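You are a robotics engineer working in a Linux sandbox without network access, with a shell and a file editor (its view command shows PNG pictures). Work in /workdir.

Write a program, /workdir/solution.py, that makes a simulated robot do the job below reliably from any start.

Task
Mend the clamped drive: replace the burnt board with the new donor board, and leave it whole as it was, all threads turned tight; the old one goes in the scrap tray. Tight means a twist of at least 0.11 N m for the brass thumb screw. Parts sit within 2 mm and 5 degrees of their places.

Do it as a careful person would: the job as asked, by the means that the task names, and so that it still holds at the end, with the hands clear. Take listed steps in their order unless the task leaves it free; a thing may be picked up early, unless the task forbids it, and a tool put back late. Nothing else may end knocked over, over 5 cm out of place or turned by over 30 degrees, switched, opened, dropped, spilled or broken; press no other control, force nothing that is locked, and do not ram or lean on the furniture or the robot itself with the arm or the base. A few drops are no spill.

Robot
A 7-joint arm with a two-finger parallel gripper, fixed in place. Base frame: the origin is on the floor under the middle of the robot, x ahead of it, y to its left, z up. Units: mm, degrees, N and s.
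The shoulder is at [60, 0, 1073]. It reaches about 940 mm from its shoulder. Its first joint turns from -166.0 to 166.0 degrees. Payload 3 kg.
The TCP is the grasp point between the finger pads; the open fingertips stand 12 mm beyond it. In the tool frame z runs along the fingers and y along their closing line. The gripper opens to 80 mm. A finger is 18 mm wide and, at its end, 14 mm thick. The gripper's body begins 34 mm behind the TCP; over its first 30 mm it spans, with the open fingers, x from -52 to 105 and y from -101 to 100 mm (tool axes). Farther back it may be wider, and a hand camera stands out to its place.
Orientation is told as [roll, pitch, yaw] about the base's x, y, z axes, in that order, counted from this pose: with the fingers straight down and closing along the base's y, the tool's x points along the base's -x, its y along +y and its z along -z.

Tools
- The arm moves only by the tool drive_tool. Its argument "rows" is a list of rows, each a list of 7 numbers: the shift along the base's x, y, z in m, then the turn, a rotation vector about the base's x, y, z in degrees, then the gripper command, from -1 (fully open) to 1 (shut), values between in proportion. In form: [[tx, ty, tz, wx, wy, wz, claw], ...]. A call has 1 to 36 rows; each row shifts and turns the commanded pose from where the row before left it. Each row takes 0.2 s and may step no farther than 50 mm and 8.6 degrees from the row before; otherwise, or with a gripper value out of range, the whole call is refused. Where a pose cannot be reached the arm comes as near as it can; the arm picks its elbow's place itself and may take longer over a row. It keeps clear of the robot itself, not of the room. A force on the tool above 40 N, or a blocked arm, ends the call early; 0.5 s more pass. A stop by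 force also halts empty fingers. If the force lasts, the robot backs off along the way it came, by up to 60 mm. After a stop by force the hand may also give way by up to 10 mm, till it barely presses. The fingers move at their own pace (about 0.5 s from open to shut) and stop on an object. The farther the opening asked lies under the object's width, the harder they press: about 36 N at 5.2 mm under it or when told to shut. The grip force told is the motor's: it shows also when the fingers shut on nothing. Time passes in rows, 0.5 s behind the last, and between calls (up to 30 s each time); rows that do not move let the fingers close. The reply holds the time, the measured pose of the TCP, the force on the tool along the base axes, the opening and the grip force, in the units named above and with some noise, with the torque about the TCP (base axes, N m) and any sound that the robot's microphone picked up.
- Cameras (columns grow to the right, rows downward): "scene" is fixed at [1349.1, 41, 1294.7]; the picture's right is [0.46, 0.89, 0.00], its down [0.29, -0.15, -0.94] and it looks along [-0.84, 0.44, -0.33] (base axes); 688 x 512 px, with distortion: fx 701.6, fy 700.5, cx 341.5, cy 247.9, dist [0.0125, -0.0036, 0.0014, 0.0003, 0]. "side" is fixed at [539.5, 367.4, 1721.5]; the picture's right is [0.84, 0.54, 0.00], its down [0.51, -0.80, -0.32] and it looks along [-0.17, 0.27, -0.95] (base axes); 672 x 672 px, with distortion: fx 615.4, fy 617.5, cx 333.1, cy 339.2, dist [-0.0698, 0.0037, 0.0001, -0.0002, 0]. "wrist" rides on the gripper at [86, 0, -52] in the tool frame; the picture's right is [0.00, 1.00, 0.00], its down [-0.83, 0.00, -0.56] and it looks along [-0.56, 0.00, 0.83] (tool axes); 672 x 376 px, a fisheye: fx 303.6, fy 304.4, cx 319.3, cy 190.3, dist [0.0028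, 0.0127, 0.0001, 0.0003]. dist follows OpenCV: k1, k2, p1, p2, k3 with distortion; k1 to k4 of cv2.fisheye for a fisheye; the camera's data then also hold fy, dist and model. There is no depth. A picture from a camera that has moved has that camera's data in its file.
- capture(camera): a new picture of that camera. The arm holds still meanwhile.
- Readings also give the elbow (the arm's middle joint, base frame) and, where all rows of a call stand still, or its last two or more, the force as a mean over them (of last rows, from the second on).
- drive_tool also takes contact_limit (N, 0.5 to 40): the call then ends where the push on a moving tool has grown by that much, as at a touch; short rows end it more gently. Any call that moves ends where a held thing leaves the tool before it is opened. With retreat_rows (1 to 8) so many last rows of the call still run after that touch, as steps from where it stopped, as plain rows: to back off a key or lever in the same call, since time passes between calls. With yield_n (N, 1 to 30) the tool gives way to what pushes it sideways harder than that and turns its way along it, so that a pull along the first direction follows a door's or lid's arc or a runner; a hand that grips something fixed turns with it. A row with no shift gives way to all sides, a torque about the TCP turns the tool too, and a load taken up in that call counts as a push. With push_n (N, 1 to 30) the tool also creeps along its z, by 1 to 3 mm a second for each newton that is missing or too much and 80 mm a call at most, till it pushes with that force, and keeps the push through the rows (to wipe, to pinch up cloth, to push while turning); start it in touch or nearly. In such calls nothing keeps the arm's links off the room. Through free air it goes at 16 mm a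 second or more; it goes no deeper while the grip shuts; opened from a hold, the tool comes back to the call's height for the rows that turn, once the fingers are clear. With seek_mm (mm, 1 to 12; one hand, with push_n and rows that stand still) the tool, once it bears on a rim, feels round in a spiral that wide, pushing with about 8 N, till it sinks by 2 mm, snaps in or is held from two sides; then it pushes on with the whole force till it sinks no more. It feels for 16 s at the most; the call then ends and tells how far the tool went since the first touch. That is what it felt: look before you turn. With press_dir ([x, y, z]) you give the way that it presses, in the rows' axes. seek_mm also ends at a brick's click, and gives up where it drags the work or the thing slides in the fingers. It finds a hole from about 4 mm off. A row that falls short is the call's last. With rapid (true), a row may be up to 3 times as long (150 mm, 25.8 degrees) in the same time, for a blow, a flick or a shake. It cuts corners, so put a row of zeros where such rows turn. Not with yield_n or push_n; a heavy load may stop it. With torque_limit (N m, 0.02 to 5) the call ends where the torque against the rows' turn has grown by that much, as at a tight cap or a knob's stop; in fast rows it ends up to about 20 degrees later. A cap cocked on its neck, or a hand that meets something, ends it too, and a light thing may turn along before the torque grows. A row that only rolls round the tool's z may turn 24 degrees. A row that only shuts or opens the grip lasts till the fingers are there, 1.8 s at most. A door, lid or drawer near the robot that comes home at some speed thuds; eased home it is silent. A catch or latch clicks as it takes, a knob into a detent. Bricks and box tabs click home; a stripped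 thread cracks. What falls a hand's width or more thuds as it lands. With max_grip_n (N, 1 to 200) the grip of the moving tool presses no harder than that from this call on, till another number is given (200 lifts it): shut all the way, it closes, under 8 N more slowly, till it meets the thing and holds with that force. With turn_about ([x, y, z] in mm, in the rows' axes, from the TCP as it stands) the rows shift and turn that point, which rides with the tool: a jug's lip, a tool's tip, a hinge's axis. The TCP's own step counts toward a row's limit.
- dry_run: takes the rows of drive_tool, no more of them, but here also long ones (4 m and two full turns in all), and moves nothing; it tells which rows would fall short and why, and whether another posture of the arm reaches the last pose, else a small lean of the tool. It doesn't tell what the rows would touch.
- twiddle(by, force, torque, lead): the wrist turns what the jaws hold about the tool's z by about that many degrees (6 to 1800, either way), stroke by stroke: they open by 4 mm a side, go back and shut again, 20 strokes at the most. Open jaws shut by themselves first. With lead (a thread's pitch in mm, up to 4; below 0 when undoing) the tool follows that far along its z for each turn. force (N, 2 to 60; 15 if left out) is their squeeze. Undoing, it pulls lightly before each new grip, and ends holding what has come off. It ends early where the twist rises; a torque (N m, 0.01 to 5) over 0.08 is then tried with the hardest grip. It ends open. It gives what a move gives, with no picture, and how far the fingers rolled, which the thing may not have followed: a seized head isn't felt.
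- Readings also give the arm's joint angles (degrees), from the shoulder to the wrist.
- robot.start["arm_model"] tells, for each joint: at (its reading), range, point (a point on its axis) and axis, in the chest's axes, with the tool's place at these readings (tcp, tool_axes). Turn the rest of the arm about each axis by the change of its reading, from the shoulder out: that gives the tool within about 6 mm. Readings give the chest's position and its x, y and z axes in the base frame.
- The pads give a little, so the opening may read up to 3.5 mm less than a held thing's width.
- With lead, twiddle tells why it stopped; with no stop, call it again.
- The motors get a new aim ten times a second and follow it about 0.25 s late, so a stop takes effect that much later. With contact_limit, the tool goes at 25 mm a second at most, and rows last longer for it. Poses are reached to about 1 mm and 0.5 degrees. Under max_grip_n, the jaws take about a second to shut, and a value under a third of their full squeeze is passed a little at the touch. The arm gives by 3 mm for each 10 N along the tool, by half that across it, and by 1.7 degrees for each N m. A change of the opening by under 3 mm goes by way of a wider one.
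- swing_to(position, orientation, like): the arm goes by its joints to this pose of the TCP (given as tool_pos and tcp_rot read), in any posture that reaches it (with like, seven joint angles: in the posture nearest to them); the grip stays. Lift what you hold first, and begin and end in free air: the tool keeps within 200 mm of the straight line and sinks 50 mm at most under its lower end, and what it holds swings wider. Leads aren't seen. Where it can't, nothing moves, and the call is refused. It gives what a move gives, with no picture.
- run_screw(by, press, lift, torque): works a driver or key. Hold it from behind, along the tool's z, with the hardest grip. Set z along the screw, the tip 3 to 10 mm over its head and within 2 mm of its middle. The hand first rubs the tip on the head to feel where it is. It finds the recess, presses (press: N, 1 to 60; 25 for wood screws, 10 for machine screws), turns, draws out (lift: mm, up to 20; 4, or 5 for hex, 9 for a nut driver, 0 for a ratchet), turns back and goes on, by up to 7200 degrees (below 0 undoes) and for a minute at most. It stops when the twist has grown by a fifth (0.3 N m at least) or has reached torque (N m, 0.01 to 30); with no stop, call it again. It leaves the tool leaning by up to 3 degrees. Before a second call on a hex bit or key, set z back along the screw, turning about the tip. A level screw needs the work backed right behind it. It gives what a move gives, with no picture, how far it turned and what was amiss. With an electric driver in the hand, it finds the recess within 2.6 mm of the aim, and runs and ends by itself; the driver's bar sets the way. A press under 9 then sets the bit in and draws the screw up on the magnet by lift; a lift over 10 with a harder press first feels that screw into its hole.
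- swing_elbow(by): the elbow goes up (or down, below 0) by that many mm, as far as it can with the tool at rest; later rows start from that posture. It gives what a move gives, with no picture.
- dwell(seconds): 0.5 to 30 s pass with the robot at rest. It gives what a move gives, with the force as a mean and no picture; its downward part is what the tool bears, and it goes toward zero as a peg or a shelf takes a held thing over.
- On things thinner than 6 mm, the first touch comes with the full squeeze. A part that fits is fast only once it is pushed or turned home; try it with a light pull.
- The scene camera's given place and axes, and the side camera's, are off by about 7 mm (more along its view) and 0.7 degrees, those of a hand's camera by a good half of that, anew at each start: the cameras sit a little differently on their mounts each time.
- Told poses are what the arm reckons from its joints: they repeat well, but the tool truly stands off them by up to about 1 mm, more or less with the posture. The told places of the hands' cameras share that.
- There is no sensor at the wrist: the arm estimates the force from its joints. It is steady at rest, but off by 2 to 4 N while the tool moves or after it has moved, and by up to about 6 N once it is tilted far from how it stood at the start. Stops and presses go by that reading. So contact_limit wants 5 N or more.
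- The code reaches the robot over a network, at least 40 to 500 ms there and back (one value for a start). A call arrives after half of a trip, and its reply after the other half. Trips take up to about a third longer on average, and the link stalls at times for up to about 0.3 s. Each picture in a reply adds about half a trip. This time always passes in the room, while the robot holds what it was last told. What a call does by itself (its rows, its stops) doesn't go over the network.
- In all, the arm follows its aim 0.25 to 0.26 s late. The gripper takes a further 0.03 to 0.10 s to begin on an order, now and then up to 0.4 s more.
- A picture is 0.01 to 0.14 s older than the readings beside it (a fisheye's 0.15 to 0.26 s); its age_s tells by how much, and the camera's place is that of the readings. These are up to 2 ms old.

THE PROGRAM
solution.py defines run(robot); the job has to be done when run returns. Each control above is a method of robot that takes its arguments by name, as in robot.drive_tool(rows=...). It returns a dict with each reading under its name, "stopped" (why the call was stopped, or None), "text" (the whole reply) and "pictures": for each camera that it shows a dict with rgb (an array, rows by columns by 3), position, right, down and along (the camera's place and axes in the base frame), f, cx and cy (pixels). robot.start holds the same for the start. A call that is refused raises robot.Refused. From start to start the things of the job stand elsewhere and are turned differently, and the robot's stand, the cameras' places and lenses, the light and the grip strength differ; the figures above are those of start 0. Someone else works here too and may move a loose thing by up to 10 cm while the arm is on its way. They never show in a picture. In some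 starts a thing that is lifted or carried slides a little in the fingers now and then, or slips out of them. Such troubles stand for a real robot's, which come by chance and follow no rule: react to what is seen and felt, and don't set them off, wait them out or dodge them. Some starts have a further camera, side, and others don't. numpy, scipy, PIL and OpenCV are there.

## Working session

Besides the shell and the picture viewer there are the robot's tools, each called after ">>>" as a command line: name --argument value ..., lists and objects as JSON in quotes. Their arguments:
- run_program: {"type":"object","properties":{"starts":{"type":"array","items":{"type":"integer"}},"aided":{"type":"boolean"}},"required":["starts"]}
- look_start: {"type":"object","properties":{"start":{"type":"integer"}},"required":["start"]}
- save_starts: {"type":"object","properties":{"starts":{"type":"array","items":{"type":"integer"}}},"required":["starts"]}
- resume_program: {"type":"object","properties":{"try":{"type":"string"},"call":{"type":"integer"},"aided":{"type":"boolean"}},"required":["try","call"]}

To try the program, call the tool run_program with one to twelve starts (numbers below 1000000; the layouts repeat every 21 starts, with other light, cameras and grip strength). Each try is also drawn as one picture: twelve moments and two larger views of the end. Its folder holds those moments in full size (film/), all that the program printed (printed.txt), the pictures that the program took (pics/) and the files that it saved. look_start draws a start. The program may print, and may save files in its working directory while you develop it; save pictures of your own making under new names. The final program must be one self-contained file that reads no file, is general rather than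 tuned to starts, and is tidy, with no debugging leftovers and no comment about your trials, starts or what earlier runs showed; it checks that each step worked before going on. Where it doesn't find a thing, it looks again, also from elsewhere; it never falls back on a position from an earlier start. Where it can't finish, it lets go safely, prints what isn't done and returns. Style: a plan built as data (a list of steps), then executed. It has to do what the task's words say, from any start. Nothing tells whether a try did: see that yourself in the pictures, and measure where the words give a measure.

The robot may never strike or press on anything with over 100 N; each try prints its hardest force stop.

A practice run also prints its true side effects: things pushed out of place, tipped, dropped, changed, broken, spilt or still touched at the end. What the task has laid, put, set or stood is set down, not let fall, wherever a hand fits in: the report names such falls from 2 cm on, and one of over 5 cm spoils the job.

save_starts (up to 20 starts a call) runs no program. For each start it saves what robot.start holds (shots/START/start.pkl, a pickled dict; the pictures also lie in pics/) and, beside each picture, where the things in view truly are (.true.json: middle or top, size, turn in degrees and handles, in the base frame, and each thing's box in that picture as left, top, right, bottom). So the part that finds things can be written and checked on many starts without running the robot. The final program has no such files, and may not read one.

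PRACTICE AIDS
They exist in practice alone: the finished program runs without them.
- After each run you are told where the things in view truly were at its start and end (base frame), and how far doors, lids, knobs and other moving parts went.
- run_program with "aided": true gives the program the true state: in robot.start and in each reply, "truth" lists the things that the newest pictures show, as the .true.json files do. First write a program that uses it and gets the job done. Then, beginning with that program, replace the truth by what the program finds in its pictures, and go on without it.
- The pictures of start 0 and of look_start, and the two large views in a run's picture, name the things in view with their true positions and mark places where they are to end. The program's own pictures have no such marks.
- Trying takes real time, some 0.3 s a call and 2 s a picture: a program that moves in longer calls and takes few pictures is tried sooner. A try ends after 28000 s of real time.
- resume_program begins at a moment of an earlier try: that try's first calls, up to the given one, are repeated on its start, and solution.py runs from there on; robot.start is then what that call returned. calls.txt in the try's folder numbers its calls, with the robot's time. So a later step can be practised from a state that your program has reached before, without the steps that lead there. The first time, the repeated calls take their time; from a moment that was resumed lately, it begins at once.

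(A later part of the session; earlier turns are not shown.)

>>> run_program --starts '[2,3,10,13,6]' --aided true

```text
start 2: the program ran to its end; ended at 171 s after 95 calls; force stops 0; side effects: none; picture: runs/014_start2/film.png
truly, at the start (base frame, mm): donor board middle [286.0, 472.0, 770.0], turned 20.0 degrees; brass thumb screw middle [497.0, 583.0, 795.0], turned 0.0 degrees; burnt board middle [495.0, 585.0, 790.0], turned 0.0 degrees; scrap tray top [627.0, 490.0, 756.0], turned 0.0 degrees; blue corner bumper middle [-20.0, 450.0, 758.0], turned 95.0 degrees; blue corner bumper middle [30.0, 456.0, 758.0], turned 4.0 degrees; blue corner bumper middle [-70.0, 456.0, 758.0], turned -84.0 degrees; lower case half middle [-45.0, 570.0, 758.0], turned 0.0 degrees; ribbed case lid middle [105.0, 585.0, 758.0], turned 12.0 degrees; green bridge board middle [-192.0, 565.0, 770.0], turned 0.0 degrees; parts board middle [-193.0, 585.0, 761.0], turned 0.0 degrees; small bare drive middle [-193.0, 635.0, 770.0], turned 0.0 degrees; board rest middle [286.0, 472.0, 759.0], turned 20.0 degrees; head stack middle [-373.0, 475.0, 773.0], turned 0.0 degrees
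truly, at the end (base frame, mm): donor board middle [286.0, 472.0, 770.0], turned 20.0 degrees; brass thumb screw middle [497.0, 583.0, 795.0], turned 0.0 degrees; burnt board middle [495.0, 585.0, 790.0], turned 0.0 degrees; scrap tray top [627.0, 490.0, 756.0], turned 0.0 degrees; screw rest middle [430.0, 440.0, 759.0], turned 0.0 degrees; scrap tray middle [627.0, 490.0, 763.0], turned 0.0 degrees; board rest middle [286.0, 472.0, 759.0], turned 20.0 degrees; yellow cloth middle [783.0, 514.0, 768.0], its own corners [[865.0, 495.0, 757.0], [806.0, 459.0, 751.0], [718.0, 431.0, 757.0], [787.0, 645.0, 751.0]], 35% lying open; leaflet middle [397.0, 892.0, 883.0], turned -3.0 degrees; ribbed case lid middle [105.0, 585.0, 758.0], turned 12.0 degrees

start 3: the program ran to its end; ended at 103 s after 65 calls; force stops 0; side effects: none; picture: runs/014_start3/film.png
truly, at the start (base frame, mm): donor board middle [243.0, 624.0, 770.0], turned -15.0 degrees; brass thumb screw middle [447.0, 683.0, 795.0], turned 0.0 degrees; burnt board middle [445.0, 685.0, 790.0], turned 0.0 degrees; scrap tray top [577.0, 590.0, 756.0], turned 0.0 degrees; blue corner bumper middle [-70.0, 550.0, 758.0], turned 95.0 degrees; blue corner bumper middle [-20.0, 556.0, 758.0], turned 4.0 degrees; blue corner bumper middle [-120.0, 556.0, 758.0], turned -84.0 degrees; lower case half middle [-95.0, 670.0, 758.0], turned 0.0 degrees; ribbed case lid middle [55.0, 685.0, 758.0], turned 12.0 degrees; green bridge board middle [-242.0, 665.0, 770.0], turned 0.0 degrees; parts board middle [-243.0, 685.0, 761.0], turned 0.0 degrees; small bare drive middle [-243.0, 735.0, 770.0], turned 0.0 degrees; board rest middle [243.0, 624.0, 759.0], turned -15.0 degrees
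truly, at the end (base frame, mm): donor board middle [243.0, 624.0, 770.0], turned -15.0 degrees; brass thumb screw middle [447.0, 683.0, 795.0], turned 0.0 degrees; burnt board middle [445.0, 685.0, 790.0], turned 0.0 degrees; scrap tray top [577.0, 590.0, 756.0], turned 0.0 degrees; screw rest middle [380.0, 540.0, 759.0], turned 0.0 degrees; scrap tray middle [577.0, 590.0, 763.0], turned 0.0 degrees; board rest middle [243.0, 624.0, 759.0], turned -15.0 degrees; yellow cloth middle [733.0, 614.0, 768.0], its own corners [[815.0, 595.0, 757.0], [756.0, 559.0, 751.0], [668.0, 531.0, 757.0], [737.0, 745.0, 751.0]], 35% lying open; leaflet middle [355.0, 995.0, 883.0], turned 0.0 degrees; ribbed case lid middle [55.0, 685.0, 758.0], turned 12.0 degrees

start 10: the program ran to its end; ended at 121 s after 66 calls; force stops 0; side effects: none; picture: runs/014_start10/film.png
truly, at the start (base frame, mm): donor board middle [242.0, 519.0, 770.0], turned -9.0 degrees; brass thumb screw middle [447.0, 633.0, 795.0], turned 0.0 degrees; burnt board middle [445.0, 635.0, 790.0], turned 0.0 degrees; scrap tray top [577.0, 540.0, 756.0], turned 0.0 degrees; blue corner bumper middle [-20.0, 506.0, 758.0], turned 4.0 degrees; blue corner bumper middle [-70.0, 500.0, 758.0], turned 95.0 degrees; blue corner bumper middle [-120.0, 506.0, 758.0], turned -84.0 degrees; ribbed case lid middle [55.0, 635.0, 758.0], turned 12.0 degrees; lower case half middle [-95.0, 620.0, 758.0], turned 0.0 degrees; board rest middle [242.0, 519.0, 759.0], turned -9.0 degrees; green bridge board middle [-242.0, 615.0, 770.0], turned 0.0 degrees; parts board middle [-243.0, 635.0, 761.0], turned 0.0 degrees; small bare drive middle [-243.0, 685.0, 770.0], turned 0.0 degrees
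truly, at the end (base frame, mm): donor board middle [242.0, 519.0, 770.0], turned -9.0 degrees; brass thumb screw middle [447.0, 633.0, 795.0], turned 0.0 degrees; burnt board middle [445.0, 635.0, 790.0], turned 0.0 degrees; scrap tray top [577.0, 540.0, 756.0], turned 0.0 degrees; screw rest middle [380.0, 490.0, 759.0], turned 0.0 degrees; scrap tray middle [577.0, 540.0, 763.0], turned 0.0 degrees; board rest middle [242.0, 519.0, 759.0], turned -9.0 degrees; leaflet middle [368.0, 933.0, 883.0], turned 3.0 degrees; yellow cloth middle [733.0, 564.0, 768.0], its own corners [[815.0, 545.0, 757.0], [756.0, 509.0, 751.0], [668.0, 481.0, 757.0], [737.0, 695.0, 751.0]], 35% lying open; ribbed case lid middle [55.0, 635.0, 758.0], turned 12.0 degrees

start 13: the program ran to its end; ended at 107 s after 66 calls; force stops 0; side effects: none; picture: runs/014_start13/film.png
truly, at the start (base frame, mm): donor board middle [212.0, 557.0, 770.0], turned 10.0 degrees; brass thumb screw middle [397.0, 683.0, 795.0], turned 0.0 degrees; burnt board middle [395.0, 685.0, 790.0], turned 0.0 degrees; scrap tray top [527.0, 590.0, 756.0], turned 0.0 degrees; blue corner bumper middle [-70.0, 556.0, 758.0], turned 4.0 degrees; blue corner bumper middle [-120.0, 550.0, 758.0], turned 95.0 degrees; blue corner bumper middle [-170.0, 556.0, 758.0], turned -84.0 degrees; board rest middle [212.0, 557.0, 759.0], turned 10.0 degrees; ribbed case lid middle [5.0, 685.0, 758.0], turned 12.0 degrees; lower case half middle [-145.0, 670.0, 758.0], turned 0.0 degrees; screw rest middle [330.0, 540.0, 759.0], turned 0.0 degrees
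truly, at the end (base frame, mm): donor board middle [212.0, 557.0, 770.0], turned 10.0 degrees; brass thumb screw middle [397.0, 683.0, 795.0], turned 0.0 degrees; burnt board middle [395.0, 685.0, 790.0], turned 0.0 degrees; scrap tray top [527.0, 590.0, 756.0], turned 0.0 degrees; scrap tray middle [527.0, 590.0, 763.0], turned 0.0 degrees; screw rest middle [330.0, 540.0, 759.0], turned 0.0 degrees; board rest middle [212.0, 557.0, 759.0], turned 10.0 degrees; yellow cloth middle [683.0, 615.0, 768.0], its own corners [[764.0, 595.0, 757.0], [705.0, 560.0, 751.0], [618.0, 531.0, 757.0], [687.0, 745.0, 751.0]], 35% lying open; leaflet middle [328.0, 1006.0, 883.0], turned 6.0 degrees; ribbed case lid middle [5.0, 685.0, 758.0], turned 12.0 degrees

start 6: the program ran to its end; ended at 102 s after 65 calls; force stops 0; side effects: none; picture: runs/014_start6/film.png
truly, at the start (base frame, mm): donor board middle [243.0, 574.0, 770.0], turned -20.0 degrees; brass thumb screw middle [447.0, 633.0, 795.0], turned 0.0 degrees; burnt board middle [445.0, 635.0, 790.0], turned 0.0 degrees; scrap tray top [577.0, 540.0, 756.0], turned 0.0 degrees; blue corner bumper middle [-20.0, 506.0, 758.0], turned 4.0 degrees; board rest middle [243.0, 574.0, 759.0], turned -20.0 degrees; blue corner bumper middle [-70.0, 500.0, 758.0], turned 95.0 degrees; screw rest middle [380.0, 490.0, 759.0], turned 0.0 degrees; ribbed case lid middle [55.0, 635.0, 758.0], turned 12.0 degrees; blue corner bumper middle [-120.0, 506.0, 758.0], turned -84.0 degrees
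truly, at the end (base frame, mm): donor board middle [243.0, 574.0, 770.0], turned -20.0 degrees; brass thumb screw middle [447.0, 633.0, 795.0], turned 0.0 degrees; burnt board middle [445.0, 635.0, 790.0], turned 0.0 degrees; scrap tray top [577.0, 540.0, 756.0], turned 0.0 degrees; screw rest middle [380.0, 490.0, 759.0], turned 0.0 degrees; scrap tray middle [577.0, 540.0, 763.0], turned 0.0 degrees; board rest middle [243.0, 574.0, 759.0], turned -20.0 degrees; yellow cloth middle [733.0, 564.0, 768.0], its own corners [[815.0, 545.0, 757.0], [756.0, 509.0, 751.0], [668.0, 481.0, 757.0], [737.0, 695.0, 751.0]], 35% lying open; leaflet middle [370.0, 946.0, 883.0], turned 0.0 degrees; ribbed case lid middle [55.0, 635.0, 758.0], turned 12.0 degrees
```

```bash
cd /workdir; sed -n '1,/SEAT/p' runs/014_start2/log.txt | cut -c1-170 | grep -v LOOK | head -60; for s in 2 3 10 13 6; do grep -E "^(SEAT|GRIP)" runs/014_start$s/log.txt; done
```

```text
  1 drive move<travel<find_drive<explore t2 [-0.9, 413.0, 1025.9] [0.1, 0.0, -0.1] g 79.9 F [-0.5, 0.7, -0.2] Mz -0.09  
  2 drive move<travel<find_drive<explore t6 [442.4, 508.2, 1025.3] [0.1, 0.2, 48.9] g 79.9 F [-0.1, -0.4, 1.6] Mz 0.06  
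      SEES drive False q0.15   0.4s
  4 drive move<travel<find_drive<explore t8 [385.9, 512.5, 1026.5] [-0.2, 0.0, 53.3] g 79.9 F [-0.3, -0.5, 0.1] Mz -0.02  
      SEES drive False q0.23   0.3s
  6 drive move<travel<find_drive<explore t10 [437.9, 488.4, 1025.4] [0.0, -0.1, 48.0] g 79.9 F [-0.9, -1.9, 2.0] Mz -0.09  
      SEES drive False q0.08   0.4s
  8 drive move<leads<find_drive<explore t14 [-1.9, 413.5, 1013.1] [0.2, -0.2, 90.0] g 79.9 F [-0.4, -0.9, 0.6] Mz -0.14  
  9 drive move<travel<find_drive<explore t16 [-1.7, 413.9, 1025.5] [0.2, -0.3, 89.9] g 79.9 F [0.1, 0.1, 0.1] Mz 0.0  
 10 drive move<travel<find_drive<explore t18 [-214.6, 485.0, 1025.7] [-0.4, 0.2, 113.8] g 79.9 F [1.0, -0.6, 0.0] Mz -0.14  
      SEES drive False q0.08   0.3s
 12 drive move<travel<find_drive<explore t24 [442.2, 480.9, 1026.0] [0.3, 0.2, 48.1] g 79.9 F [-0.6, -0.5, 0.0] Mz -0.17  
      SEES drive False q0.08   0.3s
 14 drive move<travel<find_drive<explore t30 [-219.0, 571.0, 1025.4] [-0.2, -0.2, 110.7] g 79.9 F [0.6, -0.2, 0.0] Mz -0.2  
      SEES drive False q0.03   0.3s
 16 drive move<leads<find_drive<explore t34 [236.3, 338.5, 1014.1] [0.1, -0.1, 55.4] g 79.9 F [-2.5, 1.0, 0.5] Mz -0.01  
 17 drive move<travel<find_drive<explore t36 [235.8, 338.4, 1025.5] [0.1, -0.1, 55.4] g 79.9 F [0.0, -0.5, 0.9] Mz -0.23  
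 18 drive move<travel<find_drive<explore t39 [429.7, 488.9, 1024.6] [0.0, 0.4, 48.4] g 79.9 F [-1.0, -1.2, 0.1] Mz -0.09  
      SEES drive False q0.13   0.3s
 20 drive move<travel<find_drive<explore t42 [148.6, 501.2, 1026.3] [0.0, -0.3, 73.4] g 79.9 F [-0.2, -0.7, 0.7] Mz 0.03  
      SEES drive False q0.12   0.3s
 22 drive move<travel<find_drive<explore t46 [115.6, 281.4, 1025.4] [0.2, 0.1, 67.7] g 79.9 F [-0.3, -0.1, 0.1] Mz -0.01  
      SEES drive False q0.07   0.3s
 24 drive move<leads<find_drive<explore t49 [388.6, 141.4, 1012.7] [-0.2, 0.0, 20.3] g 79.9 F [-1.0, 0.2, 1.1] Mz -0.12  
 25 drive move<travel<find_drive<explore t51 [388.6, 141.6, 1026.1] [-0.2, 0.0, 20.3] g 79.9 F [-0.7, -0.6, 0.6] Mz 0.05  
 26 drive move<travel<find_drive<explore t54 [427.9, 523.1, 1026.0] [0.0, 0.0, 50.5] g 79.9 F [-1.0, -0.2, 0.3] Mz 0.01  
      SEES drive False q0.08   0.3s
 28 drive move<travel<find_drive<explore t58 [143.5, 301.1, 1025.9] [-0.1, -0.1, 64.7] g 79.9 F [-1.0, -0.2, 2.0] Mz -0.05  
      SEES drive True q0.74 [496.81 584.11 793.79] y0.5 t0.6  0.3s
 30 drive move<travel<travel<measure_drive<explore t62 [497.3, 489.7, 1033.9] [0.2, 0.1, 90.5] g 79.9 F [-0.3, -1.9, 0.3] Mz 0.02  
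      SEES drive True q0.95 [494.27 576.56 799.66] y-0.3 t0.5  0.0s
 32 drive move<travel<travel<measure_drive<explore t65 [493.9, 576.5, 879.7] [-0.1, -0.2, 25.2] g 79.9 F [-0.7, -0.9, -0.4] Mz -0.03  
      SEES drive True q1.00 [485.55 582.91 799.05] y-0.2 t0.4  0.2s
 34 drive move<travel<travel<measure_drive<explore t70 [493.9, 584.1, 874.4] [0.0, 0.3, 155.7] g 79.9 F [-1.0, -0.1, 1.3] Mz -0.05  
      SEES drive True q1.00 [494.3  585.5  794.15] y-0.3 t0.1  0.0s
 36 drive move<travel<travel<measure_drive<explore t74 [493.8, 584.4, 884.7] [0.2, -0.1, 90.5] g 79.9 F [-1.0, 0.5, 0.7] Mz -0.08  
      SEES drive True q1.00 [494.17 585.47 794.07] y-0.1 t0.0  0.0s
 38 drive move<travel<measure_drive<explore t76 [493.7, 585.8, 838.9] [0.1, -0.1, 90.6] g 79.9 F [-0.3, -0.5, 2.3] Mz -0.04  
      SEES drive True q0.99 [494.38 585.2  794.26] y-0.1 t0.1  0.0s
 40 drive open<measure_drive<explore t78 [494.0, 585.5, 838.9] [-0.3, 0.1, 90.6] g 61.9 F [1.0, -0.1, 1.0] Mz -0.09  
 41 drive move<measure_drive<explore t79 [493.7, 586.0, 819.3] [0.1, -0.1, 90.1] g 61.9 F [-0.5, 0.4, 0.9] Mz -0.08  
 42 drive move<feel<measure_drive<explore t83 [494.7, 585.4, 794.4] [0.2, -0.1, 90.1] g 61.9 F [-0.4, -1.1, 2.7] Mz 0.02 stopped in row 15: the force on the tool changed 
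 43 drive move<feel<measure_drive<explore t84 [494.8, 585.4, 794.4] [0.2, -0.1, 90.1] g 61.9 F [-0.2, -0.7, 1.5] Mz -0.11 stopped in row 3: the force on the tool changed 
 44 drive move<measure_drive<explore t86 [494.2, 585.6, 834.5] [0.1, -0.1, 90.1] g 61.9 F [-0.4, -0.4, 0.6] Mz 0.09  
      SEES screw rest True q1.00 [429.21 440.74 759.2 ] y-0.1 t0.0 true [430.0, 440.0, 759.0] y0 t0 0.1s
      SEES scrap tray True q1.00 [625.18 490.13 764.16] y-0.1 t0.0 true [627.0, 490.0, 763.0] y0 t0 0.2s
      SEES donor board True q1.00 [286.65 472.73 772.81] y19.7 t0.4 true [286.0, 472.0, 770.0] y20 t0 0.2s
SEAT [494.23 585.52 787.8 ] -0.06669385232817955
SEAT [494.23 585.52 787.8 ] -0.06669385232817955
GRIP 90 -1.5 [496.1 583.  808.6] [-4.1, -8.5, 3.8]
GRIP 90 1.5 [496.1 582.9 809. ] [-2.7, -4.2, 2.3]
GRIP 0 -1.5 [497.4 583.2 809.3] [-2.5, -1.9, 1.0]
GRIP 0 1.5 [497.2 583.4 809.2] [6.7, 1.6, 1.5]
GRIP -90 -1.5 [496.2 582.9 809.1] [1.4, 2.8, 0.5]
GRIP -90 1.5 [497.1 583.1 808.8] [-2.2, -6.5, 1.5]
SEAT [443.25 684.67 786.5 ] -0.02940578884518973
GRIP 90 -1.5 [445.9 683.  807.6] [-3.5, -2.3, 2.2]
GRIP 90 1.5 [446.1 682.6 807.8] [0.2, 3.9, 2.3]
GRIP 0 -1.5 [446.8 682.6 807.1] [-0.6, -0.2, -0.4]
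GRIP 0 1.5 [446.6 682.6 808. ] [5.5, 3.0, 0.3]
GRIP -90 -1.5 [444.8 682.9 807.4] [0.2, 6.7, -0.3]
GRIP -90 1.5 [445.3 682.6 807.5] [-1.0, 1.8, 0.3]
SEAT [443.23 636.16 786.6 ] -0.1058985159421846
GRIP 90 -1.5 [445.9 633.4 807.6] [0.9, -9.1, 4.3]
GRIP 90 1.5 [445.2 633.4 807.9] [0.5, -6.0, 2.9]
GRIP 0 -1.5 [445.9 633.6 807.9] [-1.0, -5.6, 0.8]
GRIP 0 1.5 [445.6 634.4 807.3] [4.2, 1.4, 1.7]
GRIP -90 -1.5 [444.8 633.  808.2] [-0.3, -0.8, 2.8]
GRIP -90 1.5 [445.7 633.3 807. ] [-1.4, -7.6, 2.7]
SEAT [395.96 684.15 787.7 ] -0.19823416751301723
GRIP 90 -1.5 [398.2 682.6 808.9] [-1.3, -3.4, 1.5]
GRIP 90 1.5 [398.6 682.6 809.1] [0.8, 3.1, -0.8]
GRIP 0 -1.5 [396.9 682.2 808.6] [-5.9, -1.1, 2.2]
GRIP 0 1.5 [396.6 682.  808.6] [-4.7, -1.5, 2.8]
GRIP -90 -1.5 [397.4 682.6 809.1] [-1.1, 6.5, 0.8]
GRIP -90 1.5 [398.4 682.8 808.8] [-0.3, 5.2, 0.3]
SEAT [444.13 635.93 788.2 ] -0.05969283307744763
GRIP 90 -1.5 [446.  633.2 808.5] [-1.2, -5.4, 0.8]
GRIP 90 1.5 [446.4 633.4 809.4] [-1.0, -3.0, 0.6]
GRIP 0 -1.5 [446.8 633.9 808.9] [-0.4, -0.2, 0.3]
GRIP 0 1.5 [447.  633.6 809.8] [4.8, 2.4, -0.9]
GRIP -90 -1.5 [445.9 633.4 809.7] [0.9, 2.4, 0.1]
GRIP -90 1.5 [447.3 633.5 809.6] [-1.8, -8.2, 0.1]
```

```bash
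cd /workdir/dev; ls; cat build.sh; cat p1_vision.py
```

```text
a1.py
build.sh
calib.pkl
cam.py
dbg.py
e1.py
e2.py
e3.py
e4.py
e5.py
e6.py
e7.py
e8.py
lib.py
mont.py
off.py
old_p1.py
p1_vision.py
p2_motion.py
quiet.py
t1.py
t10.py
t11.py
t12.py
t2.py
t3.py
t4.py
t5.py
t6.py
t7.py
t8.py
t9.py
#!/bin/bash
cd /workdir/dev; cat p1_vision.py p2_motion.py "$@" > ../solution.py; python -c "import ast;ast.parse(open('../solution.py').read())"
"""Mends the clamped drive: swaps its burnt board for the donor board and tightens the thumb screw.

Things are found in the hand camera's pictures by their colour, then placed exactly by fitting their
outlines. Lengths are in mm and angles in degrees. A pose is a 4 x 4 matrix in the base frame.
"""
from collections import namedtuple

import cv2
import numpy as np
from numpy.linalg import inv, norm
from scipy.ndimage import gaussian_filter1d, map_coordinates
from scipy.spatial.transform import Rotation

# ---------------------------------------------------------------- the parts, as they are built

# A board's frame lies in the middle of its upper face, with the connector along its +x edge.
BOARD_HALF = np.array([25.0, 46.0])
BOARD_THICK = 1.6
BOARD_BOX = np.array([[-26.0, -47.0, -2.0], [26.0, 47.0, 0.5]])
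CONNECTOR = np.array([[16.5, -36.0, 0.0], [25.0, 8.0, 7.0]])
CHIPS = [((-10.0, 22.0), (13.0, 13.0)), ((-9.0, -22.0), (15.0, 10.0))]
PIN_HOLES = [(-17.0, -38.0), (17.0, 20.0)]
SCREW_HOLE = (2.0, -2.0)
RING_RADIUS = 2.72

# The drive's frame is that of a board seated on it. Its marks are bright discs: x, y, z, radius.
DRIVE_TOP, PIN_TOP = -5.6, 4.0
DRIVE_MARKS = [(-72.3, -0.4, -1.7, 9.0), (-37.0, -44.0, -3.9, 2.4), (-37.0, 44.0, -3.9, 2.4),
               (-111.0, -44.0, -4.1, 2.4), (-111.0, 44.0, -4.1, 2.4)]

# The screw's frame lies in the middle of its head's top, with z pointing away from the tip.
FACE_RADIUS, HEAD_RADIUS, HEAD_LENGTH = 8.33, 8.87, 9.9
NECK_RADIUS, SHOULDER, SCREW_LENGTH = 4.25, 19.2, 24.0
SCREW_BOX = np.array([[-10.0, -10.0, -SCREW_LENGTH], [10.0, 10.0, 0.0]])
PITCH, THREAD_DEPTH = 0.7, 2.8

# The screw rest's frame lies in the middle of its plate's top, the tray's in the middle of its rim.
REST_HALF, REST_BOSS, REST_BORE = np.array([21.7, 21.7]), 8.0, 2.5
TRAY_HALF, TRAY_DEPTH = np.array([49.7, 69.7]), 17.0

# How high these frames stand above the mat.
SEAT_HEIGHT, DONOR_HEIGHT, REST_HEIGHT, TRAY_HEIGHT = 35.6, 15.6, 6.0, 21.0
USUAL_BENCH = 750.0    # only to aim the first look; the true height is then seen and felt


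# ---------------------------------------------------------------- poses

def pose(at=(0, 0, 0), turn=(0, 0, 0)):
    """The pose at a point, turned by a rotation vector."""
    m = np.eye(4)
    m[:3, :3] = Rotation.from_rotvec(np.array(turn, float), degrees=True).as_matrix()
    m[:3, 3] = at
    return m


def level(at, yaw=0.0):
    return pose(at, (0, 0, yaw))


def up(height):
    return pose((0, 0, height))


def origin(m):
    return m[:3, 3].copy()


def apply(m, points):
    return np.asarray(points, float) @ m[:3, :3].T + m[:3, 3]


def heading(m):
    return np.degrees(np.arctan2(m[1, 0] - m[0, 1], m[0, 0] + m[1, 1]))


def tilt(m):
    return np.degrees(np.arccos(np.clip(m[2, 2], -1, 1)))


def turn_between(a, b):
    return Rotation.from_matrix(b[:3, :3] @ a[:3, :3].T).as_rotvec(degrees=True)


def apart(a, b):
    """The level distance between two poses."""
    return norm(a[:2, 3] - b[:2, 3])


def wrap(angle):
    return (angle + 180) % 360 - 180


# ---------------------------------------------------------------- pictures

def colour_layers(rgb):
    """Colour contrasts of a picture, after balancing its colour and brightness on its greys."""
    img = rgb.astype(np.float32)
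    for limit in (0.35, 0.2):
        few = img[::4, ::4].reshape(-1, 3)
        top = few.max(1)
        grey = few[(top > 45) & (top < 235) & (np.ptp(few, axis=1) < limit * top)]
        if len(grey) > 100:
            img = img * (120 / np.median(grey, axis=0))
    r, g, b = cv2.split(img)
    light = (r + g + b) / 3
    return {"green": g - (r + b) / 2, "blue": b - r, "red": r - g, "brass": r - b,
            "gold": np.maximum(r - b, -10), "light": light, "dark": -light, "rgb": img}


class View:
    """A picture with its camera, and the boxes (pose, corners) that hide things in it."""

    def __init__(self, picture, mount=np.eye(4), blocks=()):
        axes = np.array([picture["right"], picture["down"], picture["along"]], float).T
        self.told = pose(picture["position"], Rotation.from_matrix(axes).as_rotvec(degrees=True))
        self.camera = self.told @ mount
        self.focal = np.array([picture["f"], picture.get("fy", picture["f"])])
        self.middle = np.array([picture["cx"], picture["cy"]])
        self.dist = np.array(picture.get("dist", np.zeros(5)), float)
        self.fisheye = picture.get("model") == "fisheye"
        self.size = np.array(picture["rgb"].shape[1::-1])
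        self.layers = colour_layers(picture["rgb"])
        self.blocks = list(blocks)

    def project(self, points, camera=None):
        camera = self.camera if camera is None else camera
        q = (np.asarray(points, float) - camera[:3, 3]) @ camera[:3, :3]
        side = np.hypot(q[..., 0], q[..., 1]) + 1e-9
        angle = np.arctan2(side, q[..., 2])
        if self.fisheye:
            radius = angle * np.polyval([*self.dist[3::-1], 1], angle ** 2)
        else:
            radius = np.tan(np.minimum(angle, 1.0))
            radius = radius * np.polyval([self.dist[4], self.dist[1], self.dist[0], 1], radius ** 2)
        return q[..., :2] * (radius / side)[..., None] * self.focal + self.middle

    def shows(self, points, blocks=()):
        """Which points lie inside the picture and behind none of the boxes."""
        pixels, rays = self.project(points), points - origin(self.camera)
        seen = np.all((pixels > 3) & (pixels < self.size - 4), axis=-1)
        seen &= rays @ self.camera[:3, 2] > 0.48 * norm(rays, axis=-1)
        for frame, (low, high) in self.blocks + list(blocks):
            eye, way = origin(inv(frame) @ self.camera), rays @ frame[:3, :3] + 1e-9
            a, b = (low - eye) / way, (high - eye) / way
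            enter, leave = np.minimum(a, b).max(-1), np.maximum(a, b).min(-1)
            seen &= ~((enter < leave) & (enter < 1) & (leave > 0))
        return seen

    def from_above(self, centre, reach, step):
        """The level plane through centre (rows along y): its colours, what is in view, its points."""
        ticks = np.arange(-reach, reach + step / 2, step)
        x, y = np.meshgrid(ticks, ticks)
        points = np.dstack([x, y, 0 * x]) + centre
        pixels = self.project(points).astype(np.float32)
        rgb = cv2.remap(self.layers["rgb"], pixels[..., 0], pixels[..., 1], cv2.INTER_LINEAR)
        return rgb, self.shows(points), points


# ---------------------------------------------------------------- rough search, by colour and shape

def likeness(rgb, colour):
    """From 0 to 1, how much each pixel looks like one of the job's colours."""
    r, g, b = cv2.split(rgb)
    top = rgb.max(-1) + 15
    measure, start, full = {
        "green": ((g - np.maximum(r, b)) / top, 0.04, 0.18),
        "blue": (np.minimum(b - r, 3 * (b - g)) / top, 0.12, 0.35),
        "red": ((r - 1.3 * np.maximum(g, b)) / top, 0.10, 0.30),
        "brass": (np.minimum(g - b, 4 * (r - g) + 0.2 * top) / top, 0.15, 0.35),
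        "dark": (-top, -115, -90),
    }[colour]
    return np.clip((measure - start) / (full - start), 0, 1)


def search(view, thing, centre, reach, step=2.0):
    """The few places on a level plane where a thing's shape fits its colour best, as (score, pose).

    thing.shape(x, y) is 1 where the colour should be, -1 where it should not, else 0.
    """
    half = int(thing.size / step)
    rgb, seen, points = view.from_above(np.asarray(centre, float), reach + thing.size, step)
    colour = np.where(seen, likeness(rgb, thing.colour), 0.4).astype(np.float32)
    x, y = np.meshgrid(*[np.arange(-half, half + 1) * step] * 2)
    scores = []
    for yaw in np.radians(thing.yaws):
        want = thing.shape(x * np.cos(yaw) + y * np.sin(yaw), y * np.cos(yaw) - x * np.sin(yaw))
        weights = (want > 0) / (want > 0).sum() - 1.6 * (want < 0) / (want < 0).sum()
        scores.append(cv2.matchTemplate(colour, weights.astype(np.float32), cv2.TM_CCORR))
    best, best_yaw = np.max(scores, 0), np.argmax(scores, 0)
    found = []
    while len(found) < 3 and best.max() > 0.12:
        row, col = np.unravel_index(best.argmax(), best.shape)
        found.append((best[row, col], level(points[row + half, col + half], thing.yaws[best_yaw[row, col]])))
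        cv2.circle(best, (int(col), int(row)), half, -1.0, -1)
    return found


def inside(x, y, half, margin=0.0, at=(0, 0)):
    return (abs(x - at[0]) < half[0] + margin) & (abs(y - at[1]) < half[1] + margin)


def plate_shape(half, border):
    return lambda x, y: 2.0 * inside(x, y, half) - inside(x, y, half, border)


def board_shape(x, y):
    want = plate_shape(BOARD_HALF, 9)(x, y)
    want[inside(x, y, np.ptp(CONNECTOR, axis=0) / 2, 0, CONNECTOR.mean(0))] = -1
    for at, size in CHIPS:
        want[inside(x, y, np.array(size) / 2, 0, at)] = -1
    return want


def head_shape(x, y):
    radius = np.hypot(x, y)
    return 1.0 * (radius < HEAD_RADIUS) - (abs(radius - HEAD_RADIUS - 6) < 4)


# ---------------------------------------------------------------- exact poses, by outlines

# Points along an outline that runs anticlockwise round the high side of a colour layer. A ridge is
# a thin line of that colour. boxes are the parts of the thing itself that may hide the outline.
# A model gives a thing's outlines, in its own frame, as an eye at some point sees them.
Outline = namedtuple("Outline", "points tangents layer ridge boxes", defaults=(False, ()))
Marks = namedtuple("Marks", "points normals offsets weights")
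Fit = namedtuple("Fit", "quality pose")
GOOD = 0.6


def arc(centre, radius, layer, count, start=0.0, end=2 * np.pi, **more):
    angle = start + (end - start) * (np.arange(count) + 0.5) / count
    cos, sin, zero = np.cos(angle), np.sin(angle), np.zeros(count)
    return Outline(np.c_[cos, sin, zero] * radius + centre, np.c_[-sin, cos, zero], layer, **more)


def slab(half, thickness, corner, eye, layer, **more):
    """The four sides of a slab's outline; a side that faces the camera ends at its lower edge."""
    sides = []
    for x, y in ((1, 0), (0, 1), (-1, 0), (0, -1)):
        out, along = np.array([x, y, 0.0]), np.array([-y, x, 0.0])
        reach, length = abs(out[:2] @ half), abs(along[:2] @ half) - corner
        middle = out * reach - [0, 0, thickness if eye @ out > reach else 0]
        points = middle + np.linspace(-length, length, int(length / 1.6))[:, None] * along
        sides.append(Outline(points, np.tile(along, (len(points), 1)), layer, **more))
    return sides


def board_model(colour, screwed=False):
    """A board's four sides and, from near enough, the gold rings round its holes."""
    boxes = [CONNECTOR + [[-1, -1, -2], [1.5, 1, 0.5]]] + [SCREW_BOX + [*SCREW_HOLE, SHOULDER]] * screwed
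    holes = PIN_HOLES + [SCREW_HOLE] * (not screwed)
    rings = [arc((*at, 0), RING_RADIUS, "gold", 16, ridge=True, boxes=boxes) for at in holes]
    return lambda eye: slab(BOARD_HALF, 0.7, 3, eye, colour, boxes=boxes) + rings * int(norm(eye) < 220)


def drive_model(eye):
    return [arc(mark[:3], mark[3], "light", 24 if mark[3] > 5 else 12) for mark in DRIVE_MARKS]


def broken_drive_model(eye):
    return board_model("green", screwed=True)(eye) + drive_model(eye)


def tray_model(eye):
    return slab(TRAY_HALF, 2.5, 15, eye, "red")


def rest_model(eye):
    return slab(REST_HALF, REST_HEIGHT, 6, eye, "dark") + [arc((0, 0, REST_BOSS), REST_BORE, "dark", 20)]


def screw_model(eye):
    """The far and the near rim of the head's top, the head's lower edge, and the shoulder."""
    near = np.arctan2(eye[1], eye[0])
    head = np.array([[-7.5, -7.5, -HEAD_LENGTH], [7.5, 7.5, 0]])
    return [arc((0, 0, 0), FACE_RADIUS, "brass", 24, near + 1.55, near + 2 * np.pi - 1.55),
            arc((0, 0, 0), FACE_RADIUS, "light", 16, near - 1.4, near + 1.4),
            arc((0, 0, -HEAD_LENGTH), HEAD_RADIUS, "brass", 7, near - 1.25, near - 0.6),
            arc((0, 0, -HEAD_LENGTH), HEAD_RADIUS, "brass", 7, near + 0.6, near + 1.25),
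            arc((0, 0, -SHOULDER), NECK_RADIUS, "brass", 16, near - 1.4, near + 1.4, boxes=[head])]


def standing_screw_model(eye):
    """The head alone, since the neck mirrors what the screw stands on."""
    return screw_model(eye)[:4]


def find_marks(view, outline, at, reach):
    """Looks across an outline, up to reach pixels to each side, for where the picture has it."""
    points = apply(at, outline.points)
    seen = view.shows(points, [(at, box) for box in outline.boxes])
    pixels = view.project(points[seen])
    along = view.project(points[seen] + 0.1 * outline.tangents[seen] @ at[:3, :3].T) - pixels
    along /= norm(along, axis=1, keepdims=True) + 1e-12
    normals = np.c_[-along[:, 1], along[:, 0]]
    offsets = np.arange(-reach - 3, reach + 3.1, 0.5)
    spots = (pixels[:, None, None] + normals[:, None, None] * offsets[:, None, None]
             + along[:, None, None] * np.array([-1.0, 0.0, 1.0])[:, None])
    layer = view.layers[outline.layer]
    profile = map_coordinates(layer, [spots[..., 1], spots[..., 0]], order=1, mode="nearest").mean(2)
    if outline.ridge:
        response = -12 * gaussian_filter1d(profile, 2.4, axis=1, order=2)
    else:
        response = -5 * gaussian_filter1d(profile, 1.8, axis=1, order=1)
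    favour = np.where(abs(offsets) <= reach, 1 - 0.5 * (offsets / reach) ** 2, 0)
    is_peak = (response >= np.roll(response, 1, 1)) & (response >= np.roll(response, -1, 1))
    peak = np.clip((response * favour * is_peak).argmax(1), 1, len(offsets) - 2)
    before, height, after = (response[np.arange(len(peak)), peak + k] for k in (-1, 0, 1))
    shift = offsets[peak] + 0.25 * np.clip((after - before) / (2 * height - before - after + 1e-6), -1, 1)
    weights = np.clip((height - 2) / 10, 0, 1) * (abs(offsets[peak]) <= reach)
    return Marks(outline.points[seen], normals, (normals * pixels).sum(1) + shift, weights)


def gather(view, model, at, reach):
    return [find_marks(view, outline, at, reach) for outline in model(origin(inv(at) @ view.camera))]


def joined(parts):
    return Marks(*(np.concatenate(column) for column in zip(*parts)))


def misses(view, marks, at, camera=None):
    """By how many pixels a model at this pose misses its marks."""
    return (view.project(apply(at, marks.points), camera) * marks.normals).sum(1) - marks.offsets


def settle(offsets, weights, values, slack, soft):
    """The values, each within about its slack of zero, that bring most of the offsets to zero."""
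    stiffness = np.maximum(slack, 1e-3) ** -2.0
    for _ in range(5):
        off = offsets(values)
        slope = 1e3 * np.array([offsets(values + step) - off for step in 1e-3 * np.eye(len(values))])
        trusted = slope * weights ** 2 / (1 + (off / soft) ** 2)
        values = values - np.linalg.solve(trusted @ slope.T + np.diag(stiffness),
                                          trusted @ off + stiffness * values)
    return values


def fit(view, model, guess, slack, reaches=(10, 6, 3, 2)):
    """Moves a model from a guessed pose onto its outlines in a picture.

    slack is how far the guess may be off, along its own axes and about them; 0 holds it there.
    The quality, from 0 to 1, is the share found in place of the worse half of the outlines in view.
    """
    def moved(step):
        return guess @ pose(step[:3], step[3:])

    step = np.zeros(6)
    for reach in reaches:
        marks = joined(gather(view, model, moved(step), reach))
        step = settle(lambda s: misses(view, marks, moved(s)), marks.weights, step, slack, max(0.6, reach / 4))
    parts = gather(view, model, moved(step), 3)
    shares = sorted(np.mean((abs(misses(view, part, moved(step))) < 1.3) & (part.weights > 0.15))
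                    for part in parts if len(part.points) >= 4)
    enough = len(shares) > len(parts) / 2
    return Fit(np.mean(shares[:(len(shares) + 1) // 2]) if enough else 0.0, moved(step))


def best_fit(view, model, guesses, slack):
    """The best of the fits from several guesses; one that leaves no doubt ends the trying."""
    best = Fit(0.0, None)
    for guess in guesses:
        best = max(best, fit(view, model, guess, slack), key=lambda found: found.quality)
        if best.quality > 0.8:
            break
    return best


def calibrate(sightings, model, height=None):
    """Finds how the hand's camera truly sits, and the pose of a level thing seen in several views.

    sightings holds pairs of a view and the thing's pose as that view alone tells it. height fixes
    the thing's z, where it is known. Also returns the usual miss, in pixels.
    """
    start = level(origin(sightings[-1][1]), heading(sightings[-1][1]))
    start[2, 3] = start[2, 3] if height is None else height
    slack = np.array([3, 3, 5, 0.4, 0.4, 0.4, 30, 30, 30 if height is None else 0, 0, 0, 5])
    marks = [(view, joined(gather(view, model, at, 2))) for view, at in sightings]

    def poses(values):
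        return pose(values[:3], values[3:6]), start @ pose(values[6:9], values[9:])

    def offsets(values):
        mount, at = poses(values)
        return np.concatenate([misses(view, some, at, view.told @ mount) for view, some in marks])

    values = np.zeros(12)
    for soft in (30, 2, 0.6):
        values = settle(offsets, np.concatenate([some.weights for _, some in marks]), values, slack, soft)
    return *poses(values), np.median(abs(offsets(values)))


# A thing: how it looks, the heights over the mat to search at, and how freely its pose is fitted.
Thing = namedtuple("Thing", "name colour shape size yaws heights model slack")
DRIVE = Thing("drive", "green", board_shape, 66, range(0, 360, 10), (SEAT_HEIGHT,),
              broken_drive_model, (8, 8, 8, 0.7, 0.7, 5))
BURNT = Thing("burnt board", "green", board_shape, 66, range(0, 360, 10), (SEAT_HEIGHT, 6.0, 20.0),
              board_model("green"), (5, 5, 5, 5, 5, 5))
DONOR = Thing("donor board", "blue", board_shape, 66, range(0, 360, 10), (DONOR_HEIGHT, SEAT_HEIGHT, 2.0),
              board_model("blue"), (5, 5, 5, 5, 5, 5))
TRAY = Thing("scrap tray", "red", plate_shape(TRAY_HALF, 14), 106, range(-90, 90, 6), (TRAY_HEIGHT,),
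             tray_model, (6, 6, 0.5, 0, 0, 5))
REST = Thing("screw rest", "dark", plate_shape(REST_HALF, 9), 44, range(-40, 50, 10), (REST_HEIGHT,),
             rest_model, (5, 5, 0, 0, 0, 5))
SCREW = Thing("thumb screw", "brass", head_shape, 20, (0,), (REST_HEIGHT + REST_BOSS + SHOULDER,),
              standing_screw_model, (4, 4, 0, 0, 0, 0))
```

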